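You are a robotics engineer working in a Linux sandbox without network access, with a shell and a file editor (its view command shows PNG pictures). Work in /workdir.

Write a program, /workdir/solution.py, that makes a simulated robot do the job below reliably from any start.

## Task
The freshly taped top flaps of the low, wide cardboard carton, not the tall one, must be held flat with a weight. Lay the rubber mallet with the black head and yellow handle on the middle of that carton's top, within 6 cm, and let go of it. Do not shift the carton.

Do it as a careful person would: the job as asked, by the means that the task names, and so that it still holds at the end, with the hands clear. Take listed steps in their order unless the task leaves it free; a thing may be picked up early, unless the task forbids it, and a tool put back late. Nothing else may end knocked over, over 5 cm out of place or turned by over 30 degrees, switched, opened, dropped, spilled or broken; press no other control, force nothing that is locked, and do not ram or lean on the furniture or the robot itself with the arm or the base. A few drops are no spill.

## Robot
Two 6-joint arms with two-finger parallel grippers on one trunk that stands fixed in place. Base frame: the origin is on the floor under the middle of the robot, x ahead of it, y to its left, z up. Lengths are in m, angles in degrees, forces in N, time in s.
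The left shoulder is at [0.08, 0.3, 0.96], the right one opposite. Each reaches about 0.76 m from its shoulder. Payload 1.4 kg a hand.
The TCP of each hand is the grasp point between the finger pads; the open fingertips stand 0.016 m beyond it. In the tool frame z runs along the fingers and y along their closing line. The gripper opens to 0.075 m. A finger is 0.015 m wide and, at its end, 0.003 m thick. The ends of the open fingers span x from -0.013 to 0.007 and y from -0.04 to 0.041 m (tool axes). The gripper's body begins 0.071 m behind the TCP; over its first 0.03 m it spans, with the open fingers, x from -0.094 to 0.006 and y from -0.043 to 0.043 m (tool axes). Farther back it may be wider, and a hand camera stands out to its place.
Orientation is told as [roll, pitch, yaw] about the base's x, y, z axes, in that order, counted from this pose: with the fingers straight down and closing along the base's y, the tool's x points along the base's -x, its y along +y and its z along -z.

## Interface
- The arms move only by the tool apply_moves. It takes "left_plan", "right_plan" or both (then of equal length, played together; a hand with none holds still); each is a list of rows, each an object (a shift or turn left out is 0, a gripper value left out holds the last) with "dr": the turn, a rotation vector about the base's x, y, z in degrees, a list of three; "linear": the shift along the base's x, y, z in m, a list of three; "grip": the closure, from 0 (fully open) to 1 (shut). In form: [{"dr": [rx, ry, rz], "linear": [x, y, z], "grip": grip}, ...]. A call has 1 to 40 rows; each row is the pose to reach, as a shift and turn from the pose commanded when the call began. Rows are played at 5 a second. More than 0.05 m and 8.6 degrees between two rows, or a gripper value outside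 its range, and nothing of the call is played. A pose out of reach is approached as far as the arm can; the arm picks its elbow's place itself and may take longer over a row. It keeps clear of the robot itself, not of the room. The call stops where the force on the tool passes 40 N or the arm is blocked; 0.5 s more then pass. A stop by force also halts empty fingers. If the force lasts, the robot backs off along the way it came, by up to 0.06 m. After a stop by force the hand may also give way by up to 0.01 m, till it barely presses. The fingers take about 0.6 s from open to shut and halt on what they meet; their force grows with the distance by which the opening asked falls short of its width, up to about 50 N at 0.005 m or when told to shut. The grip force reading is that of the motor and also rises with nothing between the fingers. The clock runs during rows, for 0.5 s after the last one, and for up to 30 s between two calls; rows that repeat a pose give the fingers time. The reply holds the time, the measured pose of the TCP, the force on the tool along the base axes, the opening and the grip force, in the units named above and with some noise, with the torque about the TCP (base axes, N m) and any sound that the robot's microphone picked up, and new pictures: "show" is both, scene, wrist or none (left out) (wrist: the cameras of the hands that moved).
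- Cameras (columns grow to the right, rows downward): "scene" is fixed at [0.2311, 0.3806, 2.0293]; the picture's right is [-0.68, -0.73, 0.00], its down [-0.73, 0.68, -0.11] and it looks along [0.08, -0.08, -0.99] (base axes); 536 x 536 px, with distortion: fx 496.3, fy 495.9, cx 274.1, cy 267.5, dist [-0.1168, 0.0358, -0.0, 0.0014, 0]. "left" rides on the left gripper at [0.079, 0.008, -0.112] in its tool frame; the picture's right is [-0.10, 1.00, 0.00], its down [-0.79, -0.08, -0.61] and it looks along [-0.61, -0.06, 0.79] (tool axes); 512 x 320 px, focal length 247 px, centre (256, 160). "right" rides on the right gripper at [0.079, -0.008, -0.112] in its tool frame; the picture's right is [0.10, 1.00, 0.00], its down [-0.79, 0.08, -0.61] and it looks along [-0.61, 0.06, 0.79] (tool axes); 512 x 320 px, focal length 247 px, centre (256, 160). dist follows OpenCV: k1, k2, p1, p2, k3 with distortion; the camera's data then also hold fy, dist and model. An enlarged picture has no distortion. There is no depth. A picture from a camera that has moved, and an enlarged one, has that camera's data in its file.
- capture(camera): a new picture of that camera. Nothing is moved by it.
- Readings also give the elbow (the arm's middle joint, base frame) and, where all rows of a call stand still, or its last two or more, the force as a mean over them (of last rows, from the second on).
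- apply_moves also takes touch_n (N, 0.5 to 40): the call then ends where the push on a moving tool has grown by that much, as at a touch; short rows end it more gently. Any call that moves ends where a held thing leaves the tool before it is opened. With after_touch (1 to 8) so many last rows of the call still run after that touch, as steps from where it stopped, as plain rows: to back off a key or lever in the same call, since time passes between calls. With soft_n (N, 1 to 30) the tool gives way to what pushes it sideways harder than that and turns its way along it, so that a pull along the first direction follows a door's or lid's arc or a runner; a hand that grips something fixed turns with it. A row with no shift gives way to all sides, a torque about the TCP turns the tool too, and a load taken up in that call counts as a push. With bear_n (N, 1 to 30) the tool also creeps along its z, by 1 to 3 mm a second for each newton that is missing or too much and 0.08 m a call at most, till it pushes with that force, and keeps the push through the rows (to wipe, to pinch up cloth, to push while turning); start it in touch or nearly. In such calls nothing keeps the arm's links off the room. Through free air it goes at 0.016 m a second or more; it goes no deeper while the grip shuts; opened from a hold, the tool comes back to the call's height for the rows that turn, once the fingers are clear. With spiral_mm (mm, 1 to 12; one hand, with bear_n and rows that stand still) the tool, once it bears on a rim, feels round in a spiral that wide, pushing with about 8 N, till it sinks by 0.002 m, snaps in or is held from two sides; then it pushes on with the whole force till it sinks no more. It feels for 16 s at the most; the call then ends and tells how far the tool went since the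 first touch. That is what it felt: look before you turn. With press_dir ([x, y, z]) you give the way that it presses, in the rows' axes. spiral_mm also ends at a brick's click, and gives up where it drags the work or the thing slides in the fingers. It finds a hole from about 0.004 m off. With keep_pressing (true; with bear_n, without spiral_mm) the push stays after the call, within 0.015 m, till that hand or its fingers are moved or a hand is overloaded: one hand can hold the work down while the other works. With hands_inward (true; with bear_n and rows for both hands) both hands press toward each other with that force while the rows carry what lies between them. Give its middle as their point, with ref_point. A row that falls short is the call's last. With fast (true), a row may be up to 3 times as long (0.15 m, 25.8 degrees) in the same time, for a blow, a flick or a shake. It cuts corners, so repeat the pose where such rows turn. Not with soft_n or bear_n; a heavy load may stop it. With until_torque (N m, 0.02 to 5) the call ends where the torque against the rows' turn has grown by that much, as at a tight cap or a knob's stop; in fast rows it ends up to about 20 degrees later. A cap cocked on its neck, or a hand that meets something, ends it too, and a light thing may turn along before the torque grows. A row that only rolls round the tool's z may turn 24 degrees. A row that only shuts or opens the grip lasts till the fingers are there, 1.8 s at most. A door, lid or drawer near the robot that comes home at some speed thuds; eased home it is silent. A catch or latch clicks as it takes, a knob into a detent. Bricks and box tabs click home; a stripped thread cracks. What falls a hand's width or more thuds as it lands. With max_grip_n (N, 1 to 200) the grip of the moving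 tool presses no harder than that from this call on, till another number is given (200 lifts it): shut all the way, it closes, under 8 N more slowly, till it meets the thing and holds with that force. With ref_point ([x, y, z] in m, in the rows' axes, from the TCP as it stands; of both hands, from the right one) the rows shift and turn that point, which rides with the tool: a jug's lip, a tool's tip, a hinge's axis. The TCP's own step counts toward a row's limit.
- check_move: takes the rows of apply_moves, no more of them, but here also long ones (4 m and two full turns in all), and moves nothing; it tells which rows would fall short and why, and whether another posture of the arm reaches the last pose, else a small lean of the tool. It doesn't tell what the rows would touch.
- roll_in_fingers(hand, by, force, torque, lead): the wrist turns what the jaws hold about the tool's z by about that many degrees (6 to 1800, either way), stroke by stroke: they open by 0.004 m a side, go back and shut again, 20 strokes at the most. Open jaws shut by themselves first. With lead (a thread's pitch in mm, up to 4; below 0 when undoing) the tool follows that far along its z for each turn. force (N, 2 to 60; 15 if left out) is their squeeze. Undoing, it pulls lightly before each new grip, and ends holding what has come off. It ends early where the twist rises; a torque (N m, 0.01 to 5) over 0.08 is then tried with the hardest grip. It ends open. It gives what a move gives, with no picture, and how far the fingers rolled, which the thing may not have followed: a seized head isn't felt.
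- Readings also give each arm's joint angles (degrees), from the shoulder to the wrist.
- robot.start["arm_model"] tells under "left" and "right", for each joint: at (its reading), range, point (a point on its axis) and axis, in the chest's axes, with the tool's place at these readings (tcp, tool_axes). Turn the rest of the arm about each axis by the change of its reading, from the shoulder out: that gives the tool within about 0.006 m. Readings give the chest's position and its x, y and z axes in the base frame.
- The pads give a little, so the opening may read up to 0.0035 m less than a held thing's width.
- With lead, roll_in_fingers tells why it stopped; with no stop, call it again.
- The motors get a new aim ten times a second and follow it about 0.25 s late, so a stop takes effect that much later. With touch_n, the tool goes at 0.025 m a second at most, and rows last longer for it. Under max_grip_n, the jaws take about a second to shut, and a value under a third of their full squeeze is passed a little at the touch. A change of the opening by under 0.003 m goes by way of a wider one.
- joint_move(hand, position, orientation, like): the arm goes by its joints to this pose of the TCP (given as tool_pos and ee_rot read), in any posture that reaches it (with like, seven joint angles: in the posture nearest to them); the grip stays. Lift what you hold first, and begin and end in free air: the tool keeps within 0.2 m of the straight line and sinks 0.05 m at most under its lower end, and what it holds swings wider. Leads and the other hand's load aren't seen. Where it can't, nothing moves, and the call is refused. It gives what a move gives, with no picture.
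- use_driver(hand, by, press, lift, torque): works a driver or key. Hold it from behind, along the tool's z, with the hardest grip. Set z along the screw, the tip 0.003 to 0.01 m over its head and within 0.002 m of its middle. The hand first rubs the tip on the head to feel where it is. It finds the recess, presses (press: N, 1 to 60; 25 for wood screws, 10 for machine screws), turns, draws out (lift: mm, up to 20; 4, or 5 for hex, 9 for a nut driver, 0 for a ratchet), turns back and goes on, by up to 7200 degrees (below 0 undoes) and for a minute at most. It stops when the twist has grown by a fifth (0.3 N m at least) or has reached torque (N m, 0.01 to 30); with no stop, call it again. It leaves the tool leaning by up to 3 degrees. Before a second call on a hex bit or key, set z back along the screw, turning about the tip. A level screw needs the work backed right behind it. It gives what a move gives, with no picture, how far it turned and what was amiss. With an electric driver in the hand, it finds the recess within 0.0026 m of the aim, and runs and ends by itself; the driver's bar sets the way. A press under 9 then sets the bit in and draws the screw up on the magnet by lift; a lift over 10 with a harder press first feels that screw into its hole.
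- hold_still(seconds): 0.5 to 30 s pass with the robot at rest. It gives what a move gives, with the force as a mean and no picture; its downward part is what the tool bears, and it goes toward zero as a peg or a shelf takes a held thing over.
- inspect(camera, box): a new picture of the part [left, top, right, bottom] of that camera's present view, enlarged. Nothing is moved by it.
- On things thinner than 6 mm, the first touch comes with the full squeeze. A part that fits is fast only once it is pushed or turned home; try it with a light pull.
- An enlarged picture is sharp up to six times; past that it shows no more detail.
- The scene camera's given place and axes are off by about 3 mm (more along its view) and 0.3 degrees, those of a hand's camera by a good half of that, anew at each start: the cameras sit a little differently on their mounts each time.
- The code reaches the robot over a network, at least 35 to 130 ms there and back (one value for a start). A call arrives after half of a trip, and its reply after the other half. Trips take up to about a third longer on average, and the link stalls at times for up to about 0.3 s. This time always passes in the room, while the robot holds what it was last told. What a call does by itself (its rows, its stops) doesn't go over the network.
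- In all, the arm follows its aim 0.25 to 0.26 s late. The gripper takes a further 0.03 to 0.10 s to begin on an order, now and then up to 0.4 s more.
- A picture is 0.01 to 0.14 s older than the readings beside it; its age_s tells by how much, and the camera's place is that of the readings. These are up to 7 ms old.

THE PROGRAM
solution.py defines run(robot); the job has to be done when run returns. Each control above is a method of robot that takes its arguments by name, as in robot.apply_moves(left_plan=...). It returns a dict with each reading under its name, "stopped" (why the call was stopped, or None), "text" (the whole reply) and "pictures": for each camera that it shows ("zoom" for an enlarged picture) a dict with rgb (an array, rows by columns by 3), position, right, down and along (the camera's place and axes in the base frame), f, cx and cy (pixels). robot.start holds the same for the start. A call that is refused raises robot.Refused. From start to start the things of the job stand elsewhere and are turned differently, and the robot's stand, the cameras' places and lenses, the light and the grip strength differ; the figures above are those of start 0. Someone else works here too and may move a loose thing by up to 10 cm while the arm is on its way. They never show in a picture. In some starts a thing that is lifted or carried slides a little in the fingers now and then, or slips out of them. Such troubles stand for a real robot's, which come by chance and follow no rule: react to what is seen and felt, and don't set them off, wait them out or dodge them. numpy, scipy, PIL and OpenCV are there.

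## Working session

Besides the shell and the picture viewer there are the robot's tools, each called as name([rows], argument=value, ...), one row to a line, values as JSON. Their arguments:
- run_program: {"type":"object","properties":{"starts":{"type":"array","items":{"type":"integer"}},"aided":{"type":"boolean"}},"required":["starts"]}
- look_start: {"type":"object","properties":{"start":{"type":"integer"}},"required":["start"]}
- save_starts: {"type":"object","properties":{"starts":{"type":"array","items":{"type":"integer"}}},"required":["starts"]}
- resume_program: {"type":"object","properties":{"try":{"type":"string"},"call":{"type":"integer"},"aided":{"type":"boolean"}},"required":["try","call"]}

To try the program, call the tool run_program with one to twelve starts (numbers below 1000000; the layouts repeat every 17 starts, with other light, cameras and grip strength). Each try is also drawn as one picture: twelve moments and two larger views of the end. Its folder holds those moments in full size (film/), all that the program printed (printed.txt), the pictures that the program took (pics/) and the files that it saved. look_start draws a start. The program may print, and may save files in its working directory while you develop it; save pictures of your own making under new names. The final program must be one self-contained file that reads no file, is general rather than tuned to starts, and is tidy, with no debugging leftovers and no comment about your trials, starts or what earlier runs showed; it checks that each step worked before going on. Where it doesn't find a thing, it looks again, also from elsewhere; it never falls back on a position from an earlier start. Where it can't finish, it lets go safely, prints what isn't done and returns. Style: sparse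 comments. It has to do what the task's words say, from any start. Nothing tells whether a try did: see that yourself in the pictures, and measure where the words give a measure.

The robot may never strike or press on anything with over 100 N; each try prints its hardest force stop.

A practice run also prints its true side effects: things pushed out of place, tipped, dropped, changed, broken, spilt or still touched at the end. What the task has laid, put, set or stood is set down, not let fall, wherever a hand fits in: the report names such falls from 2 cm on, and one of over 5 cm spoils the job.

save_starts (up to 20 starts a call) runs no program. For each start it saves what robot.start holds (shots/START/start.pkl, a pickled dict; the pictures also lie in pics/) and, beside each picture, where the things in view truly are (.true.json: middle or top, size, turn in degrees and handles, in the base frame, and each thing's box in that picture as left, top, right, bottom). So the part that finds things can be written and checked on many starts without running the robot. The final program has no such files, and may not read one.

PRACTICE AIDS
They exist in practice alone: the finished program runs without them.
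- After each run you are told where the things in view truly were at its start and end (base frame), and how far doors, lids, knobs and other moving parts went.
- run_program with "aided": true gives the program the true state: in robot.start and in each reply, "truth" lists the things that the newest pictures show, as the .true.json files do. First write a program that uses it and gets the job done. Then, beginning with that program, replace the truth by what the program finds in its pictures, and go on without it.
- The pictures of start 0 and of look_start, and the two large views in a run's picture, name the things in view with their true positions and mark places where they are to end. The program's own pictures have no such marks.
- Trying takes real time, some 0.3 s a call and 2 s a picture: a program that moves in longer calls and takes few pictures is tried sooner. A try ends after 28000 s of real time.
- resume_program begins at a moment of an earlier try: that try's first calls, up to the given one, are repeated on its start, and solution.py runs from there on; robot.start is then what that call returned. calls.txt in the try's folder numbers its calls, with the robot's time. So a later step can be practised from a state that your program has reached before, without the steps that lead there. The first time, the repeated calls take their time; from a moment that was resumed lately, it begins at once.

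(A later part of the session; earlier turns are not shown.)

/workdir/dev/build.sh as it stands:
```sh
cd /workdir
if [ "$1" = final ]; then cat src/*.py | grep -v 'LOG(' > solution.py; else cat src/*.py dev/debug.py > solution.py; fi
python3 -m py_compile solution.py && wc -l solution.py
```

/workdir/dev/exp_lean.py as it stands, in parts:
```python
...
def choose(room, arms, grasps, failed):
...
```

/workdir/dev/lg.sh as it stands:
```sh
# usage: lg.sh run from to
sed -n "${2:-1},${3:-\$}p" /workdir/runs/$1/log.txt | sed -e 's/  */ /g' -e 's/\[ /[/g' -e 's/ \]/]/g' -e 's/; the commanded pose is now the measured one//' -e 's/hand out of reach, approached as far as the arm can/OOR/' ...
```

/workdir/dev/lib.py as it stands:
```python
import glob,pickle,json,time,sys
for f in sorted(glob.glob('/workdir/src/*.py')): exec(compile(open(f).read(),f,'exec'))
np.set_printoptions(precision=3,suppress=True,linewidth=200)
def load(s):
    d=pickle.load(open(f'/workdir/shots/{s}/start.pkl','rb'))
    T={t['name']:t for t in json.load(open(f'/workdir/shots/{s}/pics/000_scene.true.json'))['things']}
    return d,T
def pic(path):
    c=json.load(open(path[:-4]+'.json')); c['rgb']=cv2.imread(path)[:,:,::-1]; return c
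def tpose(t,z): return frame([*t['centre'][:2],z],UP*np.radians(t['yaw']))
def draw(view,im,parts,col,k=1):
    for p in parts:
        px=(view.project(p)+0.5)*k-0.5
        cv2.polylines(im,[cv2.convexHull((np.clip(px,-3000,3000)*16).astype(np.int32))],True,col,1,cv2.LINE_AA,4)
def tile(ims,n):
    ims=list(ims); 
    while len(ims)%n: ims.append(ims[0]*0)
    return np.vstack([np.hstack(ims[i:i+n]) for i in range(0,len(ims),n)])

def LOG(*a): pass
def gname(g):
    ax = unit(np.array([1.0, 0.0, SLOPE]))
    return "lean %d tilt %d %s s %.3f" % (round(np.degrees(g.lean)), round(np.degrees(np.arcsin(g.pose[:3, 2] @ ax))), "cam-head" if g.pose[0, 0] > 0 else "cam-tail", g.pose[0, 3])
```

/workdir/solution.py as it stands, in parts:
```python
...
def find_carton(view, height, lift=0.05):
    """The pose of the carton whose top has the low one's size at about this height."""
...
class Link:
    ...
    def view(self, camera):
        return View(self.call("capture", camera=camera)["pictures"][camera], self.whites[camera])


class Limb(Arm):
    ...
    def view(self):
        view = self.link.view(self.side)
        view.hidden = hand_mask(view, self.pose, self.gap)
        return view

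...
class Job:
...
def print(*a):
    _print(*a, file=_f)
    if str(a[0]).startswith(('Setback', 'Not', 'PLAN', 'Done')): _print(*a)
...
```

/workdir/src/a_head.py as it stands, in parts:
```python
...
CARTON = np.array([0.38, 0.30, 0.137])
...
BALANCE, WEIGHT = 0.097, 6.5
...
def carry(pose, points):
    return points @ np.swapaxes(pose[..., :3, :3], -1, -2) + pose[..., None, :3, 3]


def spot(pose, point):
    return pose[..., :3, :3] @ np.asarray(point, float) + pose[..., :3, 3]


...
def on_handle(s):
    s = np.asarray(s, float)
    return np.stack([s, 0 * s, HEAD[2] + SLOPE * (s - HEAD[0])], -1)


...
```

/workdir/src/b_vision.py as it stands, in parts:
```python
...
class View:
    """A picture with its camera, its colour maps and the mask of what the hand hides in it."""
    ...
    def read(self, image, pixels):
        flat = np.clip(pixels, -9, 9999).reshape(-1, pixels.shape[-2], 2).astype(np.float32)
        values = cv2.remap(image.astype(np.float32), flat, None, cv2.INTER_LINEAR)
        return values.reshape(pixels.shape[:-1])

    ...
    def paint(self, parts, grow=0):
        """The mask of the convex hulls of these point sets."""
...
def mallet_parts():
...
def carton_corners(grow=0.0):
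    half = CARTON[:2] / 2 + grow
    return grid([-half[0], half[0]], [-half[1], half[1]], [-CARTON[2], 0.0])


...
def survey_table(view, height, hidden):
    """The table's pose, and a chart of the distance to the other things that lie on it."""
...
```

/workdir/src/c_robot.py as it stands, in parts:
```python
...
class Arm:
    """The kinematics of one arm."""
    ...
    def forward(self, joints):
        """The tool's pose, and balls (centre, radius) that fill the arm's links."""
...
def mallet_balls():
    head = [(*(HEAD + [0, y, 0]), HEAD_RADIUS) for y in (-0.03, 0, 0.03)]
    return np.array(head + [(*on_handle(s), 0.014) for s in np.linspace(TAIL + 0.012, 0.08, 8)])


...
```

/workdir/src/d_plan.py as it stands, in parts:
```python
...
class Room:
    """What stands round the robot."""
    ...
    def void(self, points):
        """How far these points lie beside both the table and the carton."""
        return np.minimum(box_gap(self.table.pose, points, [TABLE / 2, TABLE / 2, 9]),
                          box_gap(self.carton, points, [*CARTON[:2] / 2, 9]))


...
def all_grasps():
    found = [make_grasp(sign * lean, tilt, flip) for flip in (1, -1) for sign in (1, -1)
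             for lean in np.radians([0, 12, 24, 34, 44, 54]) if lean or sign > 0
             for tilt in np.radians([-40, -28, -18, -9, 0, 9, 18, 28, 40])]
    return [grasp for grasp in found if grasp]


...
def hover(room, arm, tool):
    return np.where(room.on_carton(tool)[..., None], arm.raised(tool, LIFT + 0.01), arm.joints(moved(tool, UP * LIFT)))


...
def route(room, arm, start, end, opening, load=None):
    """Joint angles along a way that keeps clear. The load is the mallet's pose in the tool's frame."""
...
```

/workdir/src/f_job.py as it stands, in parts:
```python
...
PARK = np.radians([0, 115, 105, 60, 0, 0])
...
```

```bash
cd /workdir && for s in 1 2 5 6 9; do echo == $s; grep -E "ROOM|PLAN|Setback|SIGHT" runs/021_start$s/log.txt | sed -n '7,14p'; grep -B60 -m2 ROOM runs/021_start$s/log.txt | grep "T rub" | tail -1; done; python3 dev/rep.py 021; sh dev/lg.sh 021_start5 50 95 170
```

```text
== 1
ROOM carton [0.738 0.089 0.917] 86 mallet [0.543 0.127 0.862] 131 LEANS 35
PLAN left lean -54 tilt 0 cam-head s 0.087 cost 3.8 roll 0 [0.721 0.079 0.917] 68
   SIGHT ag 0.64 y 0.73 d 0.92 shift [-9. 11.  9.] turn [ 1.   3.6 -0.9]
   SIGHT ag 0.68 y 0.63 d 0.91 shift [ 1. -2.  1.] turn [-0.3  0.   0. ]
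   SIGHT ag 0.75 y 0.45 d 0.87 shift [-0. -0.  1.] turn [-0.3  0.1 -0.3]
   SIGHT ag 0.63 y 0.32 d 0.85 shift [-0. -2. -1.] turn [-1.2 -0.8  0.8]
ROOM carton [0.737 0.089 0.917] 86 mallet [0.732 0.078 0.918] 68 flat
       T rub [0.524, 0.137, 0.898] yaw 131.0 tilt 37 z [0.778, 1.018]
== 2
ROOM carton [0.481 0.588 0.932] 1 mallet [0.363 0.379 0.876] -119 LEANS 36
PLAN left lean -12 tilt 18 cam-head s 0.085 cost 2.0 roll 0 [0.49  0.559 0.932] 108
   SIGHT ag 0.80 y 0.97 d 0.94 shift [ 8. -2. -1.] turn [0.8 6.8 2.5]
   SIGHT ag 0.89 y 0.83 d 0.95 shift [-1. -0.  4.] turn [0.  0.6 0.6]
   SIGHT ag 0.92 y 0.75 d 0.96 shift [-0. -2. -2.] turn [ 0.  -3.2  0.2]
   SIGHT ag 0.92 y 0.71 d 0.96 shift [-0. -3. -1.] turn [ 0.1 -1.2  0.1]
ROOM carton [0.481 0.587 0.931] 1 mallet [0.499 0.553 0.932] 108 flat
       T rub [0.346, 0.357, 0.897] yaw -120.0 tilt 37 z [0.778, 1.016]
== 5
ROOM carton [0.656 0.079 0.919] 123 mallet [ 0.527 -0.096  0.864] -173 LEANS 36
PLAN left lean 44 tilt 0 cam-head s 0.087 cost 2.5 roll 0 [0.679 0.098 0.919] -140
   SIGHT ag 0.64 y 0.68 d 0.96 shift [-13.  21.  30.] turn [3.9 2.3 1. ]
   SIGHT ag 0.67 y 0.54 d 0.96 shift [ 2. -4.  4.] turn [-0.8  1.1  0.8]
   SIGHT ag 0.74 y 0.51 d 0.95 shift [ 1. -1.  0.] turn [-0.3 -0.2  0.1]
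   SIGHT ag 0.80 y 0.51 d 0.95 shift [ 1. -1. -0.] turn [ 0.2 -0.7 -0.5]
Setback: the fingers do not hold the shaft
ROOM carton [0.656 0.08  0.917] 123 mallet [ 0.544 -0.119  0.863] 166 LEANS 35
       T rub [0.502, -0.099, 0.899] yaw -173.0 tilt 38 z [0.778, 1.02]
== 6
ROOM carton [0.594 0.002 0.928] 78 mallet [ 0.641 -0.273  0.872] -76 LEANS 35
PLAN right lean 34 tilt 0 cam-head s 0.087 cost 2.3 roll 0 [0.585 0.03  0.928] -72
   SIGHT ag 0.80 y 0.77 d 0.92 shift [-1.  2. -1.] turn [-2.7 -0.5  3. ]
   SIGHT ag 0.75 y 0.79 d 0.96 shift [ 1. -1.  2.] turn [-0.3  0.1 -0.1]
   SIGHT ag 0.78 y 0.77 d 0.96 shift [-0.  0.  1.] turn [0.4 0.9 0.3]
   SIGHT ag 0.79 y 0.58 d 0.95 shift [-1.  1. -3.] turn [ 0.7 -1.9 -0.7]
ROOM carton [0.594 0.002 0.927] 78 mallet [0.583 0.034 0.929] -74 flat
       T rub [0.643, -0.293, 0.894] yaw -76.0 tilt 35 z [0.778, 1.01]
== 9
ROOM carton [0.664 0.104 0.927] 44 mallet [ 0.47  -0.039  0.862] -84 LEANS 32
PLAN right lean 54 tilt 0 cam-head s 0.087 cost 4.9 roll 0 [0.638 0.105 0.927] -68
   SIGHT ag 0.74 y 0.71 d 0.88 shift [12.  4. -3.] turn [-1.   1.6 -1.5]
   SIGHT ag 0.66 y 0.64 d 0.95 shift [-0.  3. -1.] turn [-1.8  0.4 -0.6]
   SIGHT ag 0.84 y 0.56 d 0.96 shift [-2.  0.  0.] turn [-1.2  1.3  0.9]
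   SIGHT ag 0.93 y 0.51 d 0.95 shift [-3.  1. -1.] turn [ 0.3 -0.3 -0.1]
ROOM carton [0.664 0.104 0.927] 44 mallet [0.627 0.106 0.927] -69 flat
       T rub [0.475, -0.059, 0.896] yaw -85.0 tilt 36 z [0.778, 1.013]
021_start1 car [1. 0. 1.] Fmax 16.0 sight min [0.63 0.32 0.85] held (0.0202, 0.023) rel ['z0.898 t37', 'z0.956 t0'] stops 0 OOR 0 snd 0
021_start2 car [0. 0. 1.] Fmax 13.0 sight min [0.71 0.71 0.94] held (0.0217, 0.0228) rel ['z0.902 t40', 'z0.955 t0'] stops 0 OOR 0 snd 0
021_start4 car [0. 0. 0.] Fmax 14.0 sight min [0.71 0.98 0.91] held (0.0222, 0.0226) rel ['z0.956 t2'] stops 0 OOR 1 snd 0
021_start5 car [0. 0. 1.] Fmax 18.0 sight min [0.63 0.51 0.8 ] held (0.0182, 0.022) rel ['z0.910 t44', 'z0.914 t64', 'z0.957 t3'] stops 0 OOR 0 snd 0
021_start6 car [0. 0. 1.] Fmax 20.0 sight min [0.5  0.58 0.79] held (0.0207, 0.0214) rel ['z0.901 t39', 'z0.957 t0'] stops 0 OOR 0 snd 0
021_start9 car [0. 0. 1.] Fmax 14.0 sight min [0.66 0.51 0.88] held (0.0201, 0.0222) rel ['z0.908 t43', 'z0.956 t0'] stops 0 OOR 0 snd 0
 32 capture scene
ROOM carton [0.656 0.079 0.919] 123 mallet [0.527 -0.096 0.864] -173 LEANS 36
PLAN left lean 44 tilt 0 cam-head s 0.087 cost 2.5 roll 0 [0.679 0.098 0.919] -140
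 33 t90 l n2 [0 0 0] [0 0 0] -> [334 348 1031] [-1 -40 10] F [1 0 1] gap 0.0415 lag [0 0 0] q [-0.2 0.7 0.7 -0.7 0.3 -0.3] 
 34 t97 l n21 [68 -405 -135] [-35 3 -29] -> [402 -57 902] [-44 -32 7] F [1 0 4] gap 0.0415 lag [-1 0 -6] q [-0.1 -0.6 0.3 -0.4 -0.1 0.] 
 35 capture left
 SIGHT ag 0.64 y 0.68 d 0.96 shift [-13. 21. 30.] turn [3.9 2.3 1.]
 36 capture scene
 37 t100 l n6 [13 -37 -1] [-4 -3 -2] -> [414 -91 894] [-48 -35 8] F [-3 3 1] gap 0.0415 lag [0 -3 0] q [-0.2 -0.5 -0.3 -0.6 -0.2 -0.3] 
 38 capture left
 SIGHT ag 0.67 y 0.54 d 0.96 shift [2. -4. 4.] turn [-0.8 1.1 0.8]
 39 t102 l n4 [9 -15 -15] [0 -1 2] -> [422 -106 880] [-49 -36 10] F [-3 3 3] gap 0.0415 lag [1 -3 0] q [-0.3 -0.4 -0.4 -0.2 0.4 -0.2] 
 40 capture left
 SIGHT ag 0.74 y 0.51 d 0.95 shift [1. -1. 0.] turn [-0.3 -0.2 0.1]
 41 t103 l n3 [0 -6 -10] [1 1 0] -> [425 -113 874] [-48 -35 9] F [0 2 2] gap 0.0415 lag [-2 -2 -5] q [-0.3 -0.6 -0.2 0. 0.4 -0.2] 
 42 t104 l n3 [6 -9 -3] [-1 -1 0] -> [429 -120 869] [-48 -36 9] F [-3 3 2] gap 0.0415 lag [0 -4 -3] q [-0.3 -0.8 -0.4 -0.7 0.4 -0.3] 
 43 t105 l n1 [0 -1 -4] [1 1 0] -> [430 -122 866] [-48 -36 9] F [-3 4 1] gap 0.0415 lag [0 -2 -3] q [-0.2 -0.7 -0.5 -0.1 0.3 -0.4] 
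 44 capture left
 SIGHT ag 0.80 y 0.51 d 0.95 shift [1. -1. -0.] turn [0.2 -0.7 -0.5]
 45 t106 l n2 [0 0 0] [0 0 0] -> [430 -122 866] [-48 -36 9] F [-3 3 2] gap 0.0309 lag [0 -2 -3] q [-0.3 -0.7 -0.5 -0. 0.4 -0.4] 
 46 t108 l n2 [2 -1 -3] [0 1 -1] -> [432 -124 863] [-48 -35 8] F [-4 4 2] gap 0.0309 lag [0 -1 -4] q [0. -0.7 -0.6 0.4 -0.2 -0.3] 
 47 t109 l n2 [0 0 0] [0 0 0] -> [432 -124 862] [-48 -34 8] F [-3 2 1] gap 0.0201 lag [0 -1 -3] q [0. -0.7 -0.3 -0.1 -0.5 -0.2] 
 T rub [0.501, -0.101, 0.9] yaw -174.0 tilt 38 z [0.778, 1.022]
 48 t112 l n15 [10 -10 114] [-6 -5 0] -> [433 -122 922] [-48 -34 8] F [-1 -2 -4] gap 0.0192 lag [8 -13 50] q [-0.1 3. -1.2 -3.8 -0.9 -0.7] 
 T rub [0.504, -0.139, 0.914] yaw 174.0 tilt 64 z [0.783, 1.044]
Setback: the fingers do not hold the shaft
 49 t114 l n2 [0 0 0] [0 0 0] -> [441 -133 961] [-54 -37 12] F [2 -2 0] gap 0.0504 lag [1 -2 11] q [-0. 0.9 -0.1 -0.7 -0.2 -0.3] 
 T rub [0.521, -0.115, 0.896] yaw 166.0 tilt 36 z [0.778, 1.014]
 50 t116 l n7 [-16 23 0] [2 1 0] -> [426 -114 966] [-53 -36 11] F [4 -4 0] gap 0.0504 lag [0 2 7] q [0.3 1. 0.5 -0.4 -0.5 0.4] 
 51 t117 l n4 [-10 17 19] [-1 -1 0] -> [415 -98 987] [-55 -38 12] F [6 -5 0] gap 0.0504 lag [0 3 5] q [0.2 1. 0.5 -0.2 0. 0.2] 
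 52 t119 l n5 [-2 8 33] [0 0 1] -> [412 -90 1015] [-55 -38 12] F [1 -1 -4] gap 0.0504 lag [2 2 10] q [0.2 0.9 -0.7 0.8 0.3 -0.2] 
 53 t125 l n21 [-85 439 5] [43 7 32] -> [332 349 1032] [0 -40 10] F [3 0 2] gap 0.0504 lag [-4 1 -1] q [0.1 0.5 0.3 0.5 0.5 0.] 
 54 capture scene
ROOM carton [0.656 0.08 0.917] 123 mallet [0.544 -0.119 0.863] 166 LEANS 35
PLAN right lean -54 tilt 0 cam-head s 0.087 cost 3.7 roll 0 [0.653 0.06 0.917] 116
 55 t136 r n2 [0 0 0] [0 0 0] -> [287 -457 1029] [0 -40 -35] F [1 0 -1] gap 0.0403 lag [-2 0 0] q [-0.5 0.2 0.1 0.2 0.6 -0.4] 
 56 t142 r n17 [137 305 -131] [44 -12 51] -> [424 -153 902] [54 -32 -14] F [1 0 2] gap 0.0403 lag [-3 1 -3] q [0. -0.5 0.3 -0.3 0.6 -0.] 
 57 capture right
 SIGHT ag 0.63 y 0.63 d 0.82 shift [4. 3. 1.] turn [0.1 -1.2 1.3]
 58 capture scene
 59 t145 r n6 [13 14 -38] [-1 0 0] -> [430 -140 860] [53 -31 -13] F [-3 -1 2] gap 0.0403 lag [5 2 0] q [0.3 -0.6 -0.9 -0.2 -0.3 0.1] 
 60 capture right
 SIGHT ag 0.67 y 0.73 d 0.93 shift [-2. -4. -3.] turn [0.6 1.9 -0.1]
 61 t147 r n5 [17 26 -16] [-1 -2 0] -> [448 -112 844] [53 -33 -13] F [-4 -1 2] gap 0.0403 lag [4 1 0] q [0.1 -0.3 -0.5 -0.3 -0.6 0.1] 
 62 capture right
 SIGHT ag 0.69 y 0.80 d 0.87 shift [-2. -3. -2.] turn [-1.2 -0.8 1.3]
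```

```bash
cd /workdir && cat > dev/exp_blind.py <<'EOF'

_fm, _lift = find_mallet, Job.lift
_blind = [True]
def find_mallet(view, carton):
    if _blind and not view.hidden.any(): return None
    m = _fm(view, carton)
    if view.hidden.any(): print("PLAN peek found", None if m is None else m[:3, 3], "carton by peek", find_carton(view, carton[2, 3]) is not None)
    return m
def _l(self, plan):
    _blind.clear(); _lift(self, plan)
Job.lift = _l
EOF
sh dev/build.sh; cat dev/exp_blind.py >> solution.py
```

```text
1263 solution.py
```

run_program(starts=[0,3,6,8,10,13], aided=true)

```text
start 0: the program ran to its end; ended at 104 s after 42 calls; force stops 0; side effects: none; picture: runs/022_start0/film.png
truly, at the start (base frame, m): rubber mallet middle [0.433, 0.191, 0.819], turned -7.0 degrees; carton middle [0.404, 0.55, 0.859], turned -73.0 degrees; tape measure middle [0.655, 0.25, 0.823], turned -90.0 degrees
truly, at the end (base frame, m): rubber mallet middle [0.368, 0.532, 0.955], turned 31.0 degrees; carton middle [0.404, 0.55, 0.859], turned -73.0 degrees
PLAN peek found [0.463 0.189 0.786] carton by peek False
PLAN left lean 0 tilt 28 cam-tail s 0.075 cost 3.4 roll 0 [0.382 0.532 0.921] 36
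Done: the mallet lies 4.1 cm from the middle of the low carton's top.

start 3: the program ran to its end; ended at 161 s after 64 calls; force stops 0; side effects: none; picture: runs/022_start3/film.png
truly, at the start (base frame, m): rubber mallet middle [0.559, -0.123, 0.819], turned 124.0 degrees; carton middle [0.803, 0.066, 0.859], turned -128.0 degrees; tape measure middle [0.741, -0.246, 0.823], turned -135.0 degrees
truly, at the end (base frame, m): rubber mallet middle [0.763, 0.066, 0.956], turned 78.0 degrees; carton middle [0.803, 0.066, 0.859], turned -128.0 degrees
PLAN peek found [ 0.539 -0.134  0.782] carton by peek True
PLAN right lean -12 tilt -18 cam-head s 0.081 cost 12.6 roll 0 [0.495 0.075 0.785] -132
Setback: something has been moved
PLAN peek found [ 0.536 -0.041  0.782] carton by peek True
PLAN left lean -44 tilt -9 cam-head s 0.081 cost 10.6 roll 20 [0.77  0.065 0.93 ] 77
Done: the mallet lies 3.9 cm from the middle of the low carton's top.

start 6: the program ran to its end; ended at 158 s after 55 calls; force stops 0; side effects: mallet on the floor; picture: runs/022_start6/film.png
truly, at the start (base frame, m): rubber mallet middle [0.747, -0.318, 0.819], turned -132.0 degrees; carton middle [0.592, -0.002, 0.859], turned -102.0 degrees
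truly, at the end (base frame, m): rubber mallet middle [1.255, -0.967, 0.029], turned -104.0 degrees; carton middle [0.592, -0.002, 0.859], turned -102.0 degrees
PLAN peek found None carton by peek False
PLAN peek found [ 0.746 -0.301  0.786] carton by peek True
PLAN right lean 44 tilt -9 cam-head s 0.081 cost 4.2 roll 0 [0.599 0.031 0.928] -100
Setback: stopped in row 16 (right hand): the held thing left the tool; the commanded pose is now the measured one
PLAN peek found None carton by peek False
PLAN peek found None carton by peek True
PLAN peek found None carton by peek False
PLAN peek found [1.04  0.862 0.787] carton by peek True
Not done: the mallet is not known to lie on the middle of the low carton, since no way was found to bring it there.

start 8: the program ran to its end; ended at 38 s after 13 calls; force stops 0; side effects: none; picture: runs/022_start8/film.png
truly, at the start (base frame, m): rubber mallet middle [0.389, 0.016, 0.818], turned -42.0 degrees; carton middle [0.62, 0.176, 0.859], turned 149.0 degrees; tape measure middle [0.652, -0.158, 0.823], turned -135.0 degrees
truly, at the end (base frame, m): rubber mallet middle [0.389, 0.016, 0.818], turned -42.0 degrees; carton middle [0.62, 0.176, 0.859], turned 149.0 degrees; tape measure middle [0.652, -0.158, 0.823], turned -135.0 degrees
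PLAN peek found [ 0.431 -0.018  0.779] carton by peek False
Not done: the mallet is not known to lie on the middle of the low carton, since no way was found to bring it there.

start 10: the program ran to its end; ended at 115 s after 46 calls; force stops 0; side effects: none; picture: runs/022_start10/film.png
truly, at the start (base frame, m): rubber mallet middle [0.534, 0.245, 0.819], turned -174.0 degrees; carton middle [0.452, 0.508, 0.859], turned 176.0 degrees
truly, at the end (base frame, m): rubber mallet middle [0.466, 0.466, 0.956], turned 110.0 degrees; carton middle [0.452, 0.508, 0.859], turned 176.0 degrees
PLAN peek found [0.534 0.265 0.84 ] carton by peek True
PLAN left lean -12 tilt 9 cam-head s 0.087 cost 1.7 roll 0 [0.467 0.474 0.932] 112
Done: the mallet lies 4.4 cm from the middle of the low carton's top.

start 13: the program ran to its end; ended at 116 s after 46 calls; force stops 0; side effects: none; picture: runs/022_start13/film.png
truly, at the start (base frame, m): rubber mallet middle [0.547, -0.173, 0.819], turned 125.0 degrees; carton middle [0.683, 0.134, 0.859], turned -140.0 degrees; tape measure middle [0.718, -0.294, 0.823], turned -135.0 degrees
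truly, at the end (base frame, m): rubber mallet middle [0.685, 0.104, 0.956], turned 138.0 degrees; carton middle [0.683, 0.134, 0.859], turned -140.0 degrees
PLAN peek found [ 0.565 -0.198  0.784] carton by peek True
PLAN right lean -54 tilt -9 cam-head s 0.081 cost 6.9 roll 9 [0.693 0.105 0.921] 136
Done: the mallet lies 3.0 cm from the middle of the low carton's top.
```

```bash
cd /workdir && sh dev/lg.sh 022_start6 28 75 190; ls runs/022_start6/film
```

```text
 SIGHT ag 0.86 y 0.99 d 0.90 shift [4. 2. 1.] turn [0.2 -0.2 -0.5]
 21 t70 r n4 [17 -13 -19] [0 0 0] -> [680 -372 832] [-41 -1 57] F [-16 0 1] gap 0.0413 lag [2 -2 -5] q [-0.2 -1.3 -1.6 0.6 0.3 -0.2] 
 22 t71 r n1 [3 1 1] [0 -1 0] -> [684 -372 834] [-42 -1 57] F [-6 0 0] gap 0.0413 lag [1 -1 -6] q [-0.2 -1.2 -1.3 0.5 0.5 -0.] 
 23 capture right
 SIGHT ag 0.77 y 0.99 d 0.88 shift [0. 0. 1.] turn [0. 0.1 0.]
 24 t73 r n3 [5 -4 -8] [0 0 0] -> [691 -375 828] [-42 -2 57] F [-4 0 0] gap 0.0413 lag [-1 -2 -8] q [-0.3 -1. -0.8 0.6 0.7 -0.4] 
 25 t74 r n3 [4 -3 -9] [0 0 0] -> [694 -378 818] [-41 -1 58] F [-12 0 1] gap 0.0413 lag [-1 -2 -7] q [-0.3 -1. -0.8 0.5 0.5 -0.2] 
 26 t75 r n1 [1 -2 -1] [0 0 -1] -> [696 -379 817] [-42 -1 57] F [-16 -1 1] gap 0.0413 lag [-1 -3 -7] q [-0.3 -1. -0.8 0.4 0.1 -0.] 
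 27 capture right
 SIGHT ag 0.66 y 0.94 d 0.94 shift [-0. 0. -0.] turn [0.5 -0.3 -0.2]
 28 t76 r n2 [0 0 0] [0 0 0] -> [697 -380 818] [-42 -1 57] F [0 1 1] gap 0.0312 lag [-1 -2 -7] q [-0.2 -1.1 -1. 0.6 0.1 0.] 
 29 t77 r n2 [2 -4 -3] [-1 0 0] -> [698 -383 815] [-42 -1 57] F [-13 0 2] gap 0.0312 lag [-1 -3 -7] q [-0.2 -1. -0.5 -0. -0.4 -0.4] 
 30 t79 r n2 [0 0 0] [0 0 0] -> [698 -383 814] [-42 -1 57] F [-2 -1 1] gap 0.021 lag [-1 -3 -7] q [-0.2 -1.1 -0.8 0.1 -0.5 -0.] 
 T rub [0.747, -0.319, 0.819] yaw -132.0 tilt 0 z [0.79, 0.848]
 31 t83 r n16 [12 -4 121] [-2 -7 0] -> [709 -386 913] [-48 -3 57] F [1 1 0] gap 0.0 lag [-1 -4 15] q [-0.2 0.9 -1. 0.9 -0.6 -0.6] stopped in row 16 (right hand): the held thing left the tool
 T rub [1.234, -0.914, 0.079] yaw -165.0 tilt 45 z [-0.021, 0.18]
Setback: stopped in row 16 (right hand): the held thing left the tool
 32 t84 r n2 [0 0 0] [0 0 0] -> [710 -386 912] [-48 -3 57] F [6 0 0] gap 0.05 lag [-1 0 2] q [0. -0. -0.5 0.6 -0.1 0.1] 
 T rub [1.255, -0.967, 0.029] yaw -104.0 tilt 0 z [0.0, 0.058]
 33 t86 r n9 [-12 13 23] [0 -1 0] -> [697 -376 927] [-48 -3 57] F [10 1 0] gap 0.05 lag [0 3 9] q [0.3 0.7 -0.4 0.4 -0.4 0.5] 
 34 t88 r n4 [-17 14 16] [0 1 0] -> [682 -360 947] [-48 -3 57] F [11 0 1] gap 0.05 lag [-2 2 6] q [0.3 0.3 -0.6 1.1 -0.4 0.5] 
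 35 t90 r n5 [-2 4 36] [0 -1 0] -> [678 -358 976] [-47 -3 57] F [2 -1 -2] gap 0.05 lag [-1 4 12] q [0.4 0.9 -0.5 0.4 -0.5 0.5] 
 36 t93 l n6 [9 125 -2] [1 1 27] -> [335 348 1028] [1 -39 10] F [0 0 -2] gap 0.075 lag [1 2 3] q [0.7 -0. -0.5 0. -0.5 0.1] 
 37 t98 r n20 [-392 -100 42] [55 -27 -66] -> [287 -457 1033] [0 -40 -35] F [3 -2 2] gap 0.05 lag [-2 3 -3] q [-0.3 0.4 0.5 0.4 0.7 0.2] 
 38 capture scene
 39 t106 l n5 [-49 108 3] [0 -2 23] -> [287 458 1032] [-1 -41 35] F [4 0 3] gap 0.075 lag [0 0 2] q [0. 0.3 -0.1 -0.1 -0.1 0.] 
 40 t109 r n6 [49 108 -4] [0 0 26] -> [333 -347 1028] [0 -40 -10] F [-1 -2 0] gap 0.05 lag [1 1 -2] q [0.4 -0.3 0.3 -0.4 -0.1 0.] 
 41 capture scene
 42 t117 l n15 [7 -311 74] [1 13 -67] -> [295 150 1106] [1 -29 -32] F [0 1 -3] gap 0.075 lag [0 -3 3] q [-0.5 -0.4 -0.9 0.3 -0.1 0.1] 
 43 capture left
 44 t120 l n5 [34 78 -74] [-6 -11 16] -> [329 224 1036] [0 -41 -16] F [2 -3 4] gap 0.075 lag [-1 0 0] q [0.4 0.8 0.8 -0.7 -0.7 0.2] 
 45 t123 r n7 [-9 137 83] [-2 9 27] -> [327 -210 1108] [-1 -30 19] F [-3 -3 -7] gap 0.05 lag [-2 1 1] q [0.5 0.2 -0.1 0.3 -0.2 0.2] 
 46 capture right
 47 t129 r n18 [-146 -340 -77] [-4 -12 -82] -> [181 -550 1033] [0 -41 -64] F [2 1 -1] gap 0.05 lag [-1 1 0] q [-0.2 0.8 0.8 -0.6 0.1 -0.1] 
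 48 capture scene
PLAN peek found None carton by peek False
PLAN peek found None carton by peek True
 49 t142 l n7 [-57 -63 -12] [13 27 -16] -> [270 164 1021] [0 -12 -33] F [-1 1 -1] gap 0.075 lag [1 -2 2] q [-0.3 -0.4 -1. 0.5 0.1 -0.2] 
 50 capture left
 51 t149 l n21 [-95 391 12] [9 -32 95] -> [178 554 1034] [1 -41 64] F [1 2 3] gap 0.075 lag [-1 -1 1] q [0.3 0.7 0.5 -0.4 -0.3 -0.3] 
 52 t155 r n18 [119 331 -10] [12 30 82] -> [298 -219 1022] [0 -12 20] F [-3 -2 -3] gap 0.05 lag [0 1 0] q [0.3 -0.5 -0.5 0.4 -0.1 0.2] 
 53 capture right
 54 t158 r n6 [30 -9 10] [10 -28 -5] -> [328 -228 1034] [0 -40 14] F [2 2 3] gap 0.05 lag [0 1 -1] q [0. 0.6 1. -1. 0.3 0.4] 
 55 capture scene
PLAN peek found None carton by peek False
PLAN peek found [1.04 0.862 0.787] carton by peek True
ROOM carton [0.594 0.002 0.927] 78 mallet [1.04 0.862 0.787] -136 flat
Not done: the mallet is not known to lie on the middle of the low carton, since no way was found to bring it there.
00_0s.png
01_15s.png
02_29s.png
03_41s.png
04_57s.png
05_71s.png
06_83s.png
07_98s.png
08_109s.png
09_129s.png
10_155s.png
11_158s.png
```

View /workdir/runs/022_start6/film.png

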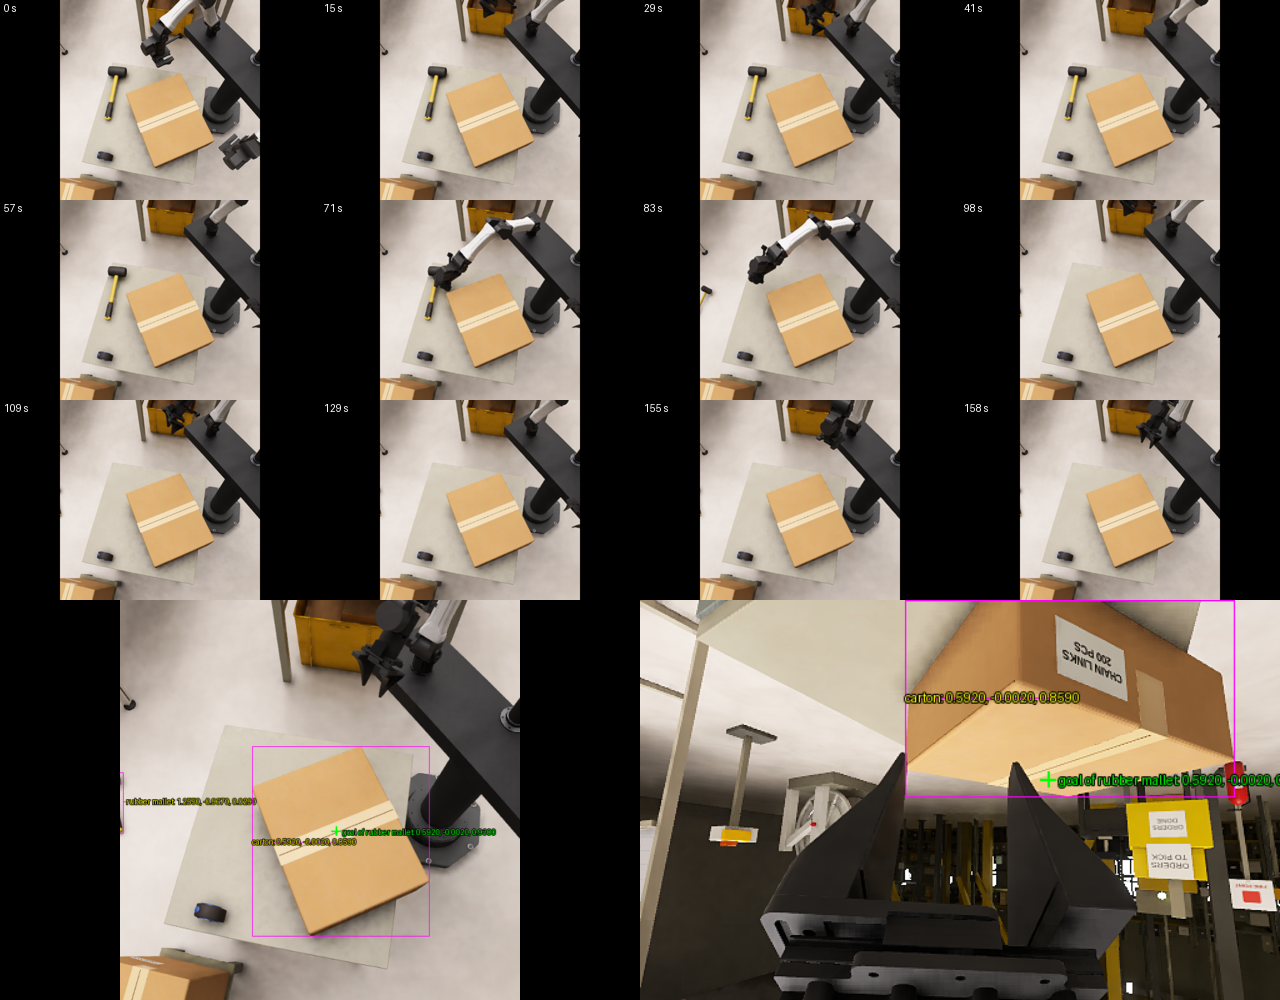

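```bash
cd /workdir && cat > dev/slips.py <<'EOF'
import re,glob,sys,numpy as np
from scipy.spatial.transform import Rotation as R
np.set_printoptions(precision=2,suppress=True)
def arr(s): return np.array(s.replace(',',' ').split(),float)
for f in sorted(sum([glob.glob(f'runs/{a}*/log.txt') for a in sys.argv[1:]],[])):
    L=open(f).read().split('\n'); plan=None
    for i,l in enumerate(L):
        if l.startswith('PLAN') and 'lean' in l: plan=' '.join(l.split()[1:7]); i0=i
        if l.startswith('Setback') and ('left the tool' in l or 'do not hold' in l):
            mv=[k for k in range(i0,i) if ' gap ' in L[k]]
            T=[k for k in range(i) if 'T rub' in L[k]]
            held=[k for k in mv if .012<float(re.search(r'gap (\S+)',L[k]).group(1))<.028 and float(re.search(r' G (\S+)',L[k]).group(1))>30]
            if not held or not T: continue
            h=held[-1]; t0=[k for k in T if k<=h+1][-1]
            end=next((k for k in range(i,len(L)) if 'capture scene' in L[k]),len(L)-2)
            t1=[k for k in range(end+2) if 'T rub' in L[k]][-1]
            P=lambda k:(arr(re.search(r'-> \[(.*?)\]',L[k]).group(1))/1000,R.from_euler('xyz',arr(re.search(r'-> \[.*?\] \[(.*?)\]',L[k]).group(1)),degrees=True).as_matrix()@np.diag([-1,1,-1]))
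            (p0,R0),(p1,R1)=P(h),P(mv[-1])
            def com(k):
                c=arr(re.search(r'\[(.*?)\]',L[k]).group(1)); y=np.radians(float(re.search(r'yaw (\S+)',L[k]).group(1))); return c+.097*np.array([np.cos(y),np.sin(y),0])
            c=p1+R1@R0.T@(com(t0)-p0); d=com(t1)-c
            z=R1[:,2]; u=z[:2]/np.linalg.norm(z[:2])
            print(f[5:16],plan.ljust(36),'lift' if len(held)==1 else 'carry','tool z',z,'fall %.2f along %.2f across %.2f'%(-d[2],d[:2]@u,np.cross(u,d[:2])),'G',[re.search(r' G (\S+)',L[k]).group(1) for k in mv if k>=h],re.findall(r'row (\d+)',l),re.search(r' n(\d+)',L[mv[-1]]).group(1))
EOF
python3 dev/slips.py 00 01 02 2>&1 | grep -v Warn
```

```text
  print(f[5:16],plan.ljust(36),'lift' if len(held)==1 else 'carry','tool z',z,'fall %.2f along %.2f across %.2f'%(-d[2],d[:2]@u,np.cross(u,d[:2])),'G',[re.search(r' G (\S+)',L[k]).group(1) for k in mv if k>=h],re.findall(r'row (\d+)',l),re.search(r' n(\d+)',L[mv[-1]]).group(1))
014_start0/ left lean 0 tilt 28 cam-tail         lift tool z [ 0.6  -0.1  -0.79] fall 0.08 along -0.02 across 0.00 G ['49.9', '33.7'] ['14'] 14
014_start13 right lean -54 tilt -9 cam-head      carry tool z [ 0.69  0.56 -0.45] fall -0.00 along -0.00 across 0.00 G ['51.7', '4.9'] ['3'] 5
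016_start16 right lean -44 tilt -9 cam-head      lift tool z [ 0.56  0.43 -0.71] fall 0.08 along 0.10 across 0.01 G ['56.7', '0.1'] [] 14
016_start16 left lean -54 tilt -9 cam-head       carry tool z [ 0.83 -0.03 -0.56] fall 0.94 along -0.03 across -0.88 G ['57.0', '43.3', '43.6'] ['2'] 14
016_start27 left lean -12 tilt -9 cam-head       lift tool z [ 0.11  0.22 -0.97] fall 0.07 along 0.01 across -0.00 G ['60.0', '45.7'] ['13'] 13
017_start16 right lean -54 tilt -18 cam-head     lift tool z [ 0.77  0.4  -0.5 ] fall 0.10 along 0.10 across 0.03 G ['57.4', '44.0', '43.7'] ['1'] 9
017_start32 right lean 12 tilt 28 cam-tail       lift tool z [ 0.64  0.15 -0.76] fall 0.10 along -0.01 across 0.02 G ['54.3', '37.8', '38.0'] ['1'] 11
017_start32 right lean 12 tilt 28 cam-tail       lift tool z [ 0.6   0.15 -0.78] fall 0.09 along -0.02 across -0.00 G ['53.8', '40.7', '40.5'] ['1'] 11
017_start32 right lean 0 tilt 28 cam-tail        lift tool z [ 0.58 -0.04 -0.82] fall 0.07 along -0.01 across -0.01 G ['53.9', '26.5'] [] 12
017_start32 right lean 0 tilt 28 cam-tail        lift tool z [ 0.54 -0.06 -0.84] fall 0.06 along -0.01 across -0.00 G ['53.9', '42.1'] ['11'] 11
018_start41 right lean 34 tilt 28 cam-head       lift tool z [ 0.83  0.01 -0.56] fall 0.09 along -0.01 across 0.00 G ['53.7', '41.9'] ['16'] 16
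018_start41 right lean 24 tilt 28 cam-tail       lift tool z [ 0.7  -0.1  -0.71] fall 0.09 along -0.04 across -0.01 G ['54.4', '0.1', '38.8'] ['4'] 8
018_start49 left lean -54 tilt -18 cam-head      carry tool z [ 0.81 -0.32 -0.49] fall 0.14 along -0.03 across -0.01 G ['54.0', '41.1'] ['9'] 9
019_start16 left lean -54 tilt -9 cam-head       carry tool z [ 0.88 -0.18 -0.44] fall 0.23 along -0.01 across -0.10 G ['56.8', '38.3'] ['11'] 11
019_start42 right lean 54 tilt 0 cam-head        carry tool z [ 0.63  0.67 -0.39] fall 0.19 along -0.02 across 0.03 G ['57.6', '44.8'] ['8'] 14
019_start49 right lean 0 tilt 28 cam-tail        lift tool z [ 0.69 -0.04 -0.72] fall 0.09 along -0.02 across -0.00 G ['53.9', '30.5'] ['15'] 15
019_start51 left lean 0 tilt 28 cam-tail         carry tool z [ 0.66 -0.02 -0.75] fall 0.18 along -0.03 across 0.02 G ['50.4', '38.6'] ['9'] 9
021_start5/ left lean 44 tilt 0 cam-head         lift tool z [ 0.47 -0.68 -0.55] fall 0.06 along -0.00 across 0.03 G ['57.2', '0.0'] [] 15
022_start6/ right lean 44 tilt -9 cam-head       lift tool z [ 0.64 -0.38 -0.67] fall 0.89 along 0.80 across -0.30 G ['50.4', '38.5'] ['16'] 16
```

```bash
cd /workdir && cat dev/t12.py | head -40; cat > dev/t15.py <<'EOF'
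exec(open('dev/lib.py').read())
from multiprocessing import Pool
G=all_grasps()
def one(s):
    d,T=load(s); v=View(d['pictures']['scene']); arms=[Arm(d,h) for h in('left','right')]
    run=sorted(glob.glob(f'runs/01[4-9]_start{s}/pics/*scene.png'))
    run=[r for r in run if not r.endswith('000_scene.png')][0]
    v=View(pic(run)); c=find_carton(v,.937); m=find_mallet(v,c)
    hidden=v.paint([carry(c,carton_corners())],4)|v.paint([carry(m,mallet_parts()[0]),carry(m,mallet_balls()[3:,:3])],9)
    room=Room(c,survey_table(v,c[2,3]-CARTON[2],hidden),m,{a:PARK+[a.outward*.17,0,0,0,0,0] for a in arms})
    pickle.dump((room,arms),open(f'/tmp/room{s}.pkl','wb'))
    p=choose(room,arms,G,[]); a,g=p.arm,p.grasp
    w=route(room,a,hover(room,a,m@g.pose),hover(room,a,p.goal@g.pose),.02,np.linalg.inv(g.pose))
    tool=a.forward(w)[0]; mal=tool@np.linalg.inv(g.pose); com=spot(mal,on_handle(BALANCE))
    side=mal[:,:3,1]; land=com+.14*side*(side*tool[:,:3,2]).sum(-1,keepdims=True)
    return s,a.side,gname(g),(-room.void(com)[::6]*100).round().astype(int),(-room.void(land)[::6]*100).round().astype(int),((com[::6,2]-room.floor-.029)*100).round().astype(int)
with Pool(2) as p:
    for r in p.imap(one,range(17)): print(*r)
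EOF
time python3 dev/t15.py
```

```text
# offline: plans and carry routes drawn from above
exec(open('dev/lib.py').read())
from multiprocessing import Pool
class R: pass
def one(s):
    d,T=load(s); r=R(); r.start=d; J=Job(r)
    assert J.read_room(J.view)
    for a in J.arms: J.room.parked[a]=J.parkings(a)[0]
    if J.room.mallet is None: J.room.mallet=tpose(T['rubber mallet'],J.room.floor)
    t0=time.time(); p=choose(J.room,J.arms,J.grasps,[]); room=J.room; arm=p.arm
    t0=time.process_time(); way=route(room,arm,hover(room,arm,p.mallet@p.grasp.pose),hover(room,arm,p.goal@p.grasp.pose),0.02,np.linalg.inv(p.grasp.pose))
    im=np.full((400,400,3),255,np.uint8)
    px=lambda q:(np.stack([(0.8-q[...,1]+(0 if room.carton[1,3]>.35 else -0.35))*400,(1.1-q[...,0])*400],-1)).round().astype(np.int32)
    cv2.polylines(im,[cv2.convexHull(px(carry(room.table.pose,grid([-.295,.295],[-.295,.295],[0]))))],True,(90,90,90))
    cv2.polylines(im,[cv2.convexHull(px(carry(room.carton,carton_corners())))],True,(0,120,200),2)
    info=''
    if way is not None:
        M=arm.forward(way)[0]@np.linalg.inv(p.grasp.pose)
        for m in M[::3]:
            h=np.clip((m[2,3]-room.floor)/.22,0,1); col=(int(255*(1-h)),0,int(255*h))
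            cv2.polylines(im,[px(carry(m,on_handle([TAIL,.131])))],False,col); cv2.circle(im,tuple(px(spot(m,on_handle(BALANCE))).tolist()),3,col,-1)
        b=placed(M,mallet_balls()); info='gap %.3f top %.3f void %.3f'%((room.carton_gap(b[...,:3])-b[...,3]).min(),M[:,2,3].max()-room.floor,room.void(spot(M,on_handle(BALANCE))).max())
    cv2.putText(im,f'{s} {arm.side} {gname(p.grasp)[:18]}',(2,16),0,.5,(0,0,0)); print(s,arm.side,gname(p.grasp),info,'%.1fs'%(time.process_time()-t0),flush=True)
    return im
with Pool(4) as P: ims=P.map(one,[int(a) for a in sys.argv[1:]] or range(17))
cv2.imwrite('v.png',cv2.resize(tile(ims,6),None,fx=.75,fy=.75,interpolation=cv2.INTER_AREA))
0 left lean 0 tilt 28 cam-tail s 0.075 [ 6 12 15 17 21 25 24 22 16] [ 6 12 15 17 21 25 24 22 16] [ 5  8 11 15 19 20 20 21 22]
1 left lean 54 tilt 0 cam-head s 0.087 [ 4 11 15 18 20 19 19 19 20] [15 21 20 18 17 17 17 17 17] [ 5 14 19 20 20 20 20 20 21]
2 left lean -24 tilt 0 cam-head s 0.087 [10 13 15 17 21 21 21 21 19] [16 18 20 22 23 23 23 18 14] [ 5 10 14 18 20 20 20 20 21]
3 left lean -54 tilt -18 cam-head s 0.075 [10  8 13 17 21 21 21 21 18] [16 18 22 26 27 24 20 16 12] [ 5 14 20 20 20 20 20 20 21]
4 left lean -34 tilt -9 cam-head s 0.083 [ 5 11 13 15 15 15 14 13 13] [ 7 14 18 20 20 20 20 16 11] [ 5 11 15 19 20 20 20 20 21]
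5 left lean 34 tilt 0 cam-head s 0.087 [ 2  9 12 13 14 14 15 16 16] [-3  2  6  9 13 17 21 23 23] [ 5 12 15 17 18 19 19 20 20]
6 right lean 44 tilt -9 cam-head s 0.081 [ 7  9 12 15 17 19 21 23 25] [-3 -1  2  5  9 13 17 22 26] [ 5 11 15 18 19 20 20 20 21]
7 right lean 44 tilt 18 cam-head s 0.083 [10  9 12 15 18 20 23 26 29] [19 18 19 19 20 21 24 23 20] [ 5 10 17 19 19 20 20 20 21]
8 left lean 24 tilt 28 cam-tail s 0.069 [ 6 10 11 14 16 19 20 20 20] [11 15 16 19 20 21 22 23 23] [ 5 11 17 20 20 20 20 20 21]
9 left lean 12 tilt -28 cam-head s 0.075 [ 5  9 13 13 13 13 13 11  8] [ 2  7 10 11 11 14 14 13 10] [ 5 10 11 12 15 18 21 21 21]
10 left lean -12 tilt -9 cam-head s 0.085 [11 13 14 17 16 16 15 15 14] [14 16 16 17 17 17 16 16 15] [ 5 10 15 19 20 20 20 20 21]
11 left lean -54 tilt -18 cam-head s 0.075 [ 2  9 12 14 15 15 15 14 13] [ 3 12 17 20 22 23 19 14  9] [ 5 10 12 15 19 20 20 20 21]
12 right lean 44 tilt 18 cam-head s 0.083 [ 6 12 15 18 20 23 26 25 22] [15 21 24 27 29 27 24 21 18] [ 5 13 19 19 20 20 20 20 21]
13 left lean 0 tilt -40 cam-head s 0.069 [11 10 11 12 14 13 12 10 11] [11 10 11 12 14 13 12 10 11] [ 5  9 13 17 20 21 21 21 21]
14 left lean 12 tilt -9 cam-head s 0.085 [ 4  9 11 12 12 13 14 14 13] [ 1  7  9 10 12 14 16 16 15] [ 5 11 14 15 16 16 14 11  8]
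15 right lean 0 tilt 28 cam-tail s 0.075 [18 18 18 18 18 17 16 15 14] [18 18 18 18 18 17 16 15 14] [5 7 7 7 7 7 7 7 8]
16 right lean -54 tilt -18 cam-head s 0.075 [ 3 11 14 15 15 15 15 15 15] [ 2 12 15 16 16 16 16 15 15] [ 5 10 16 19 20 20 20 21 21]
real	1m28.220s
user	2m45.905s
sys	0m0.875s
```

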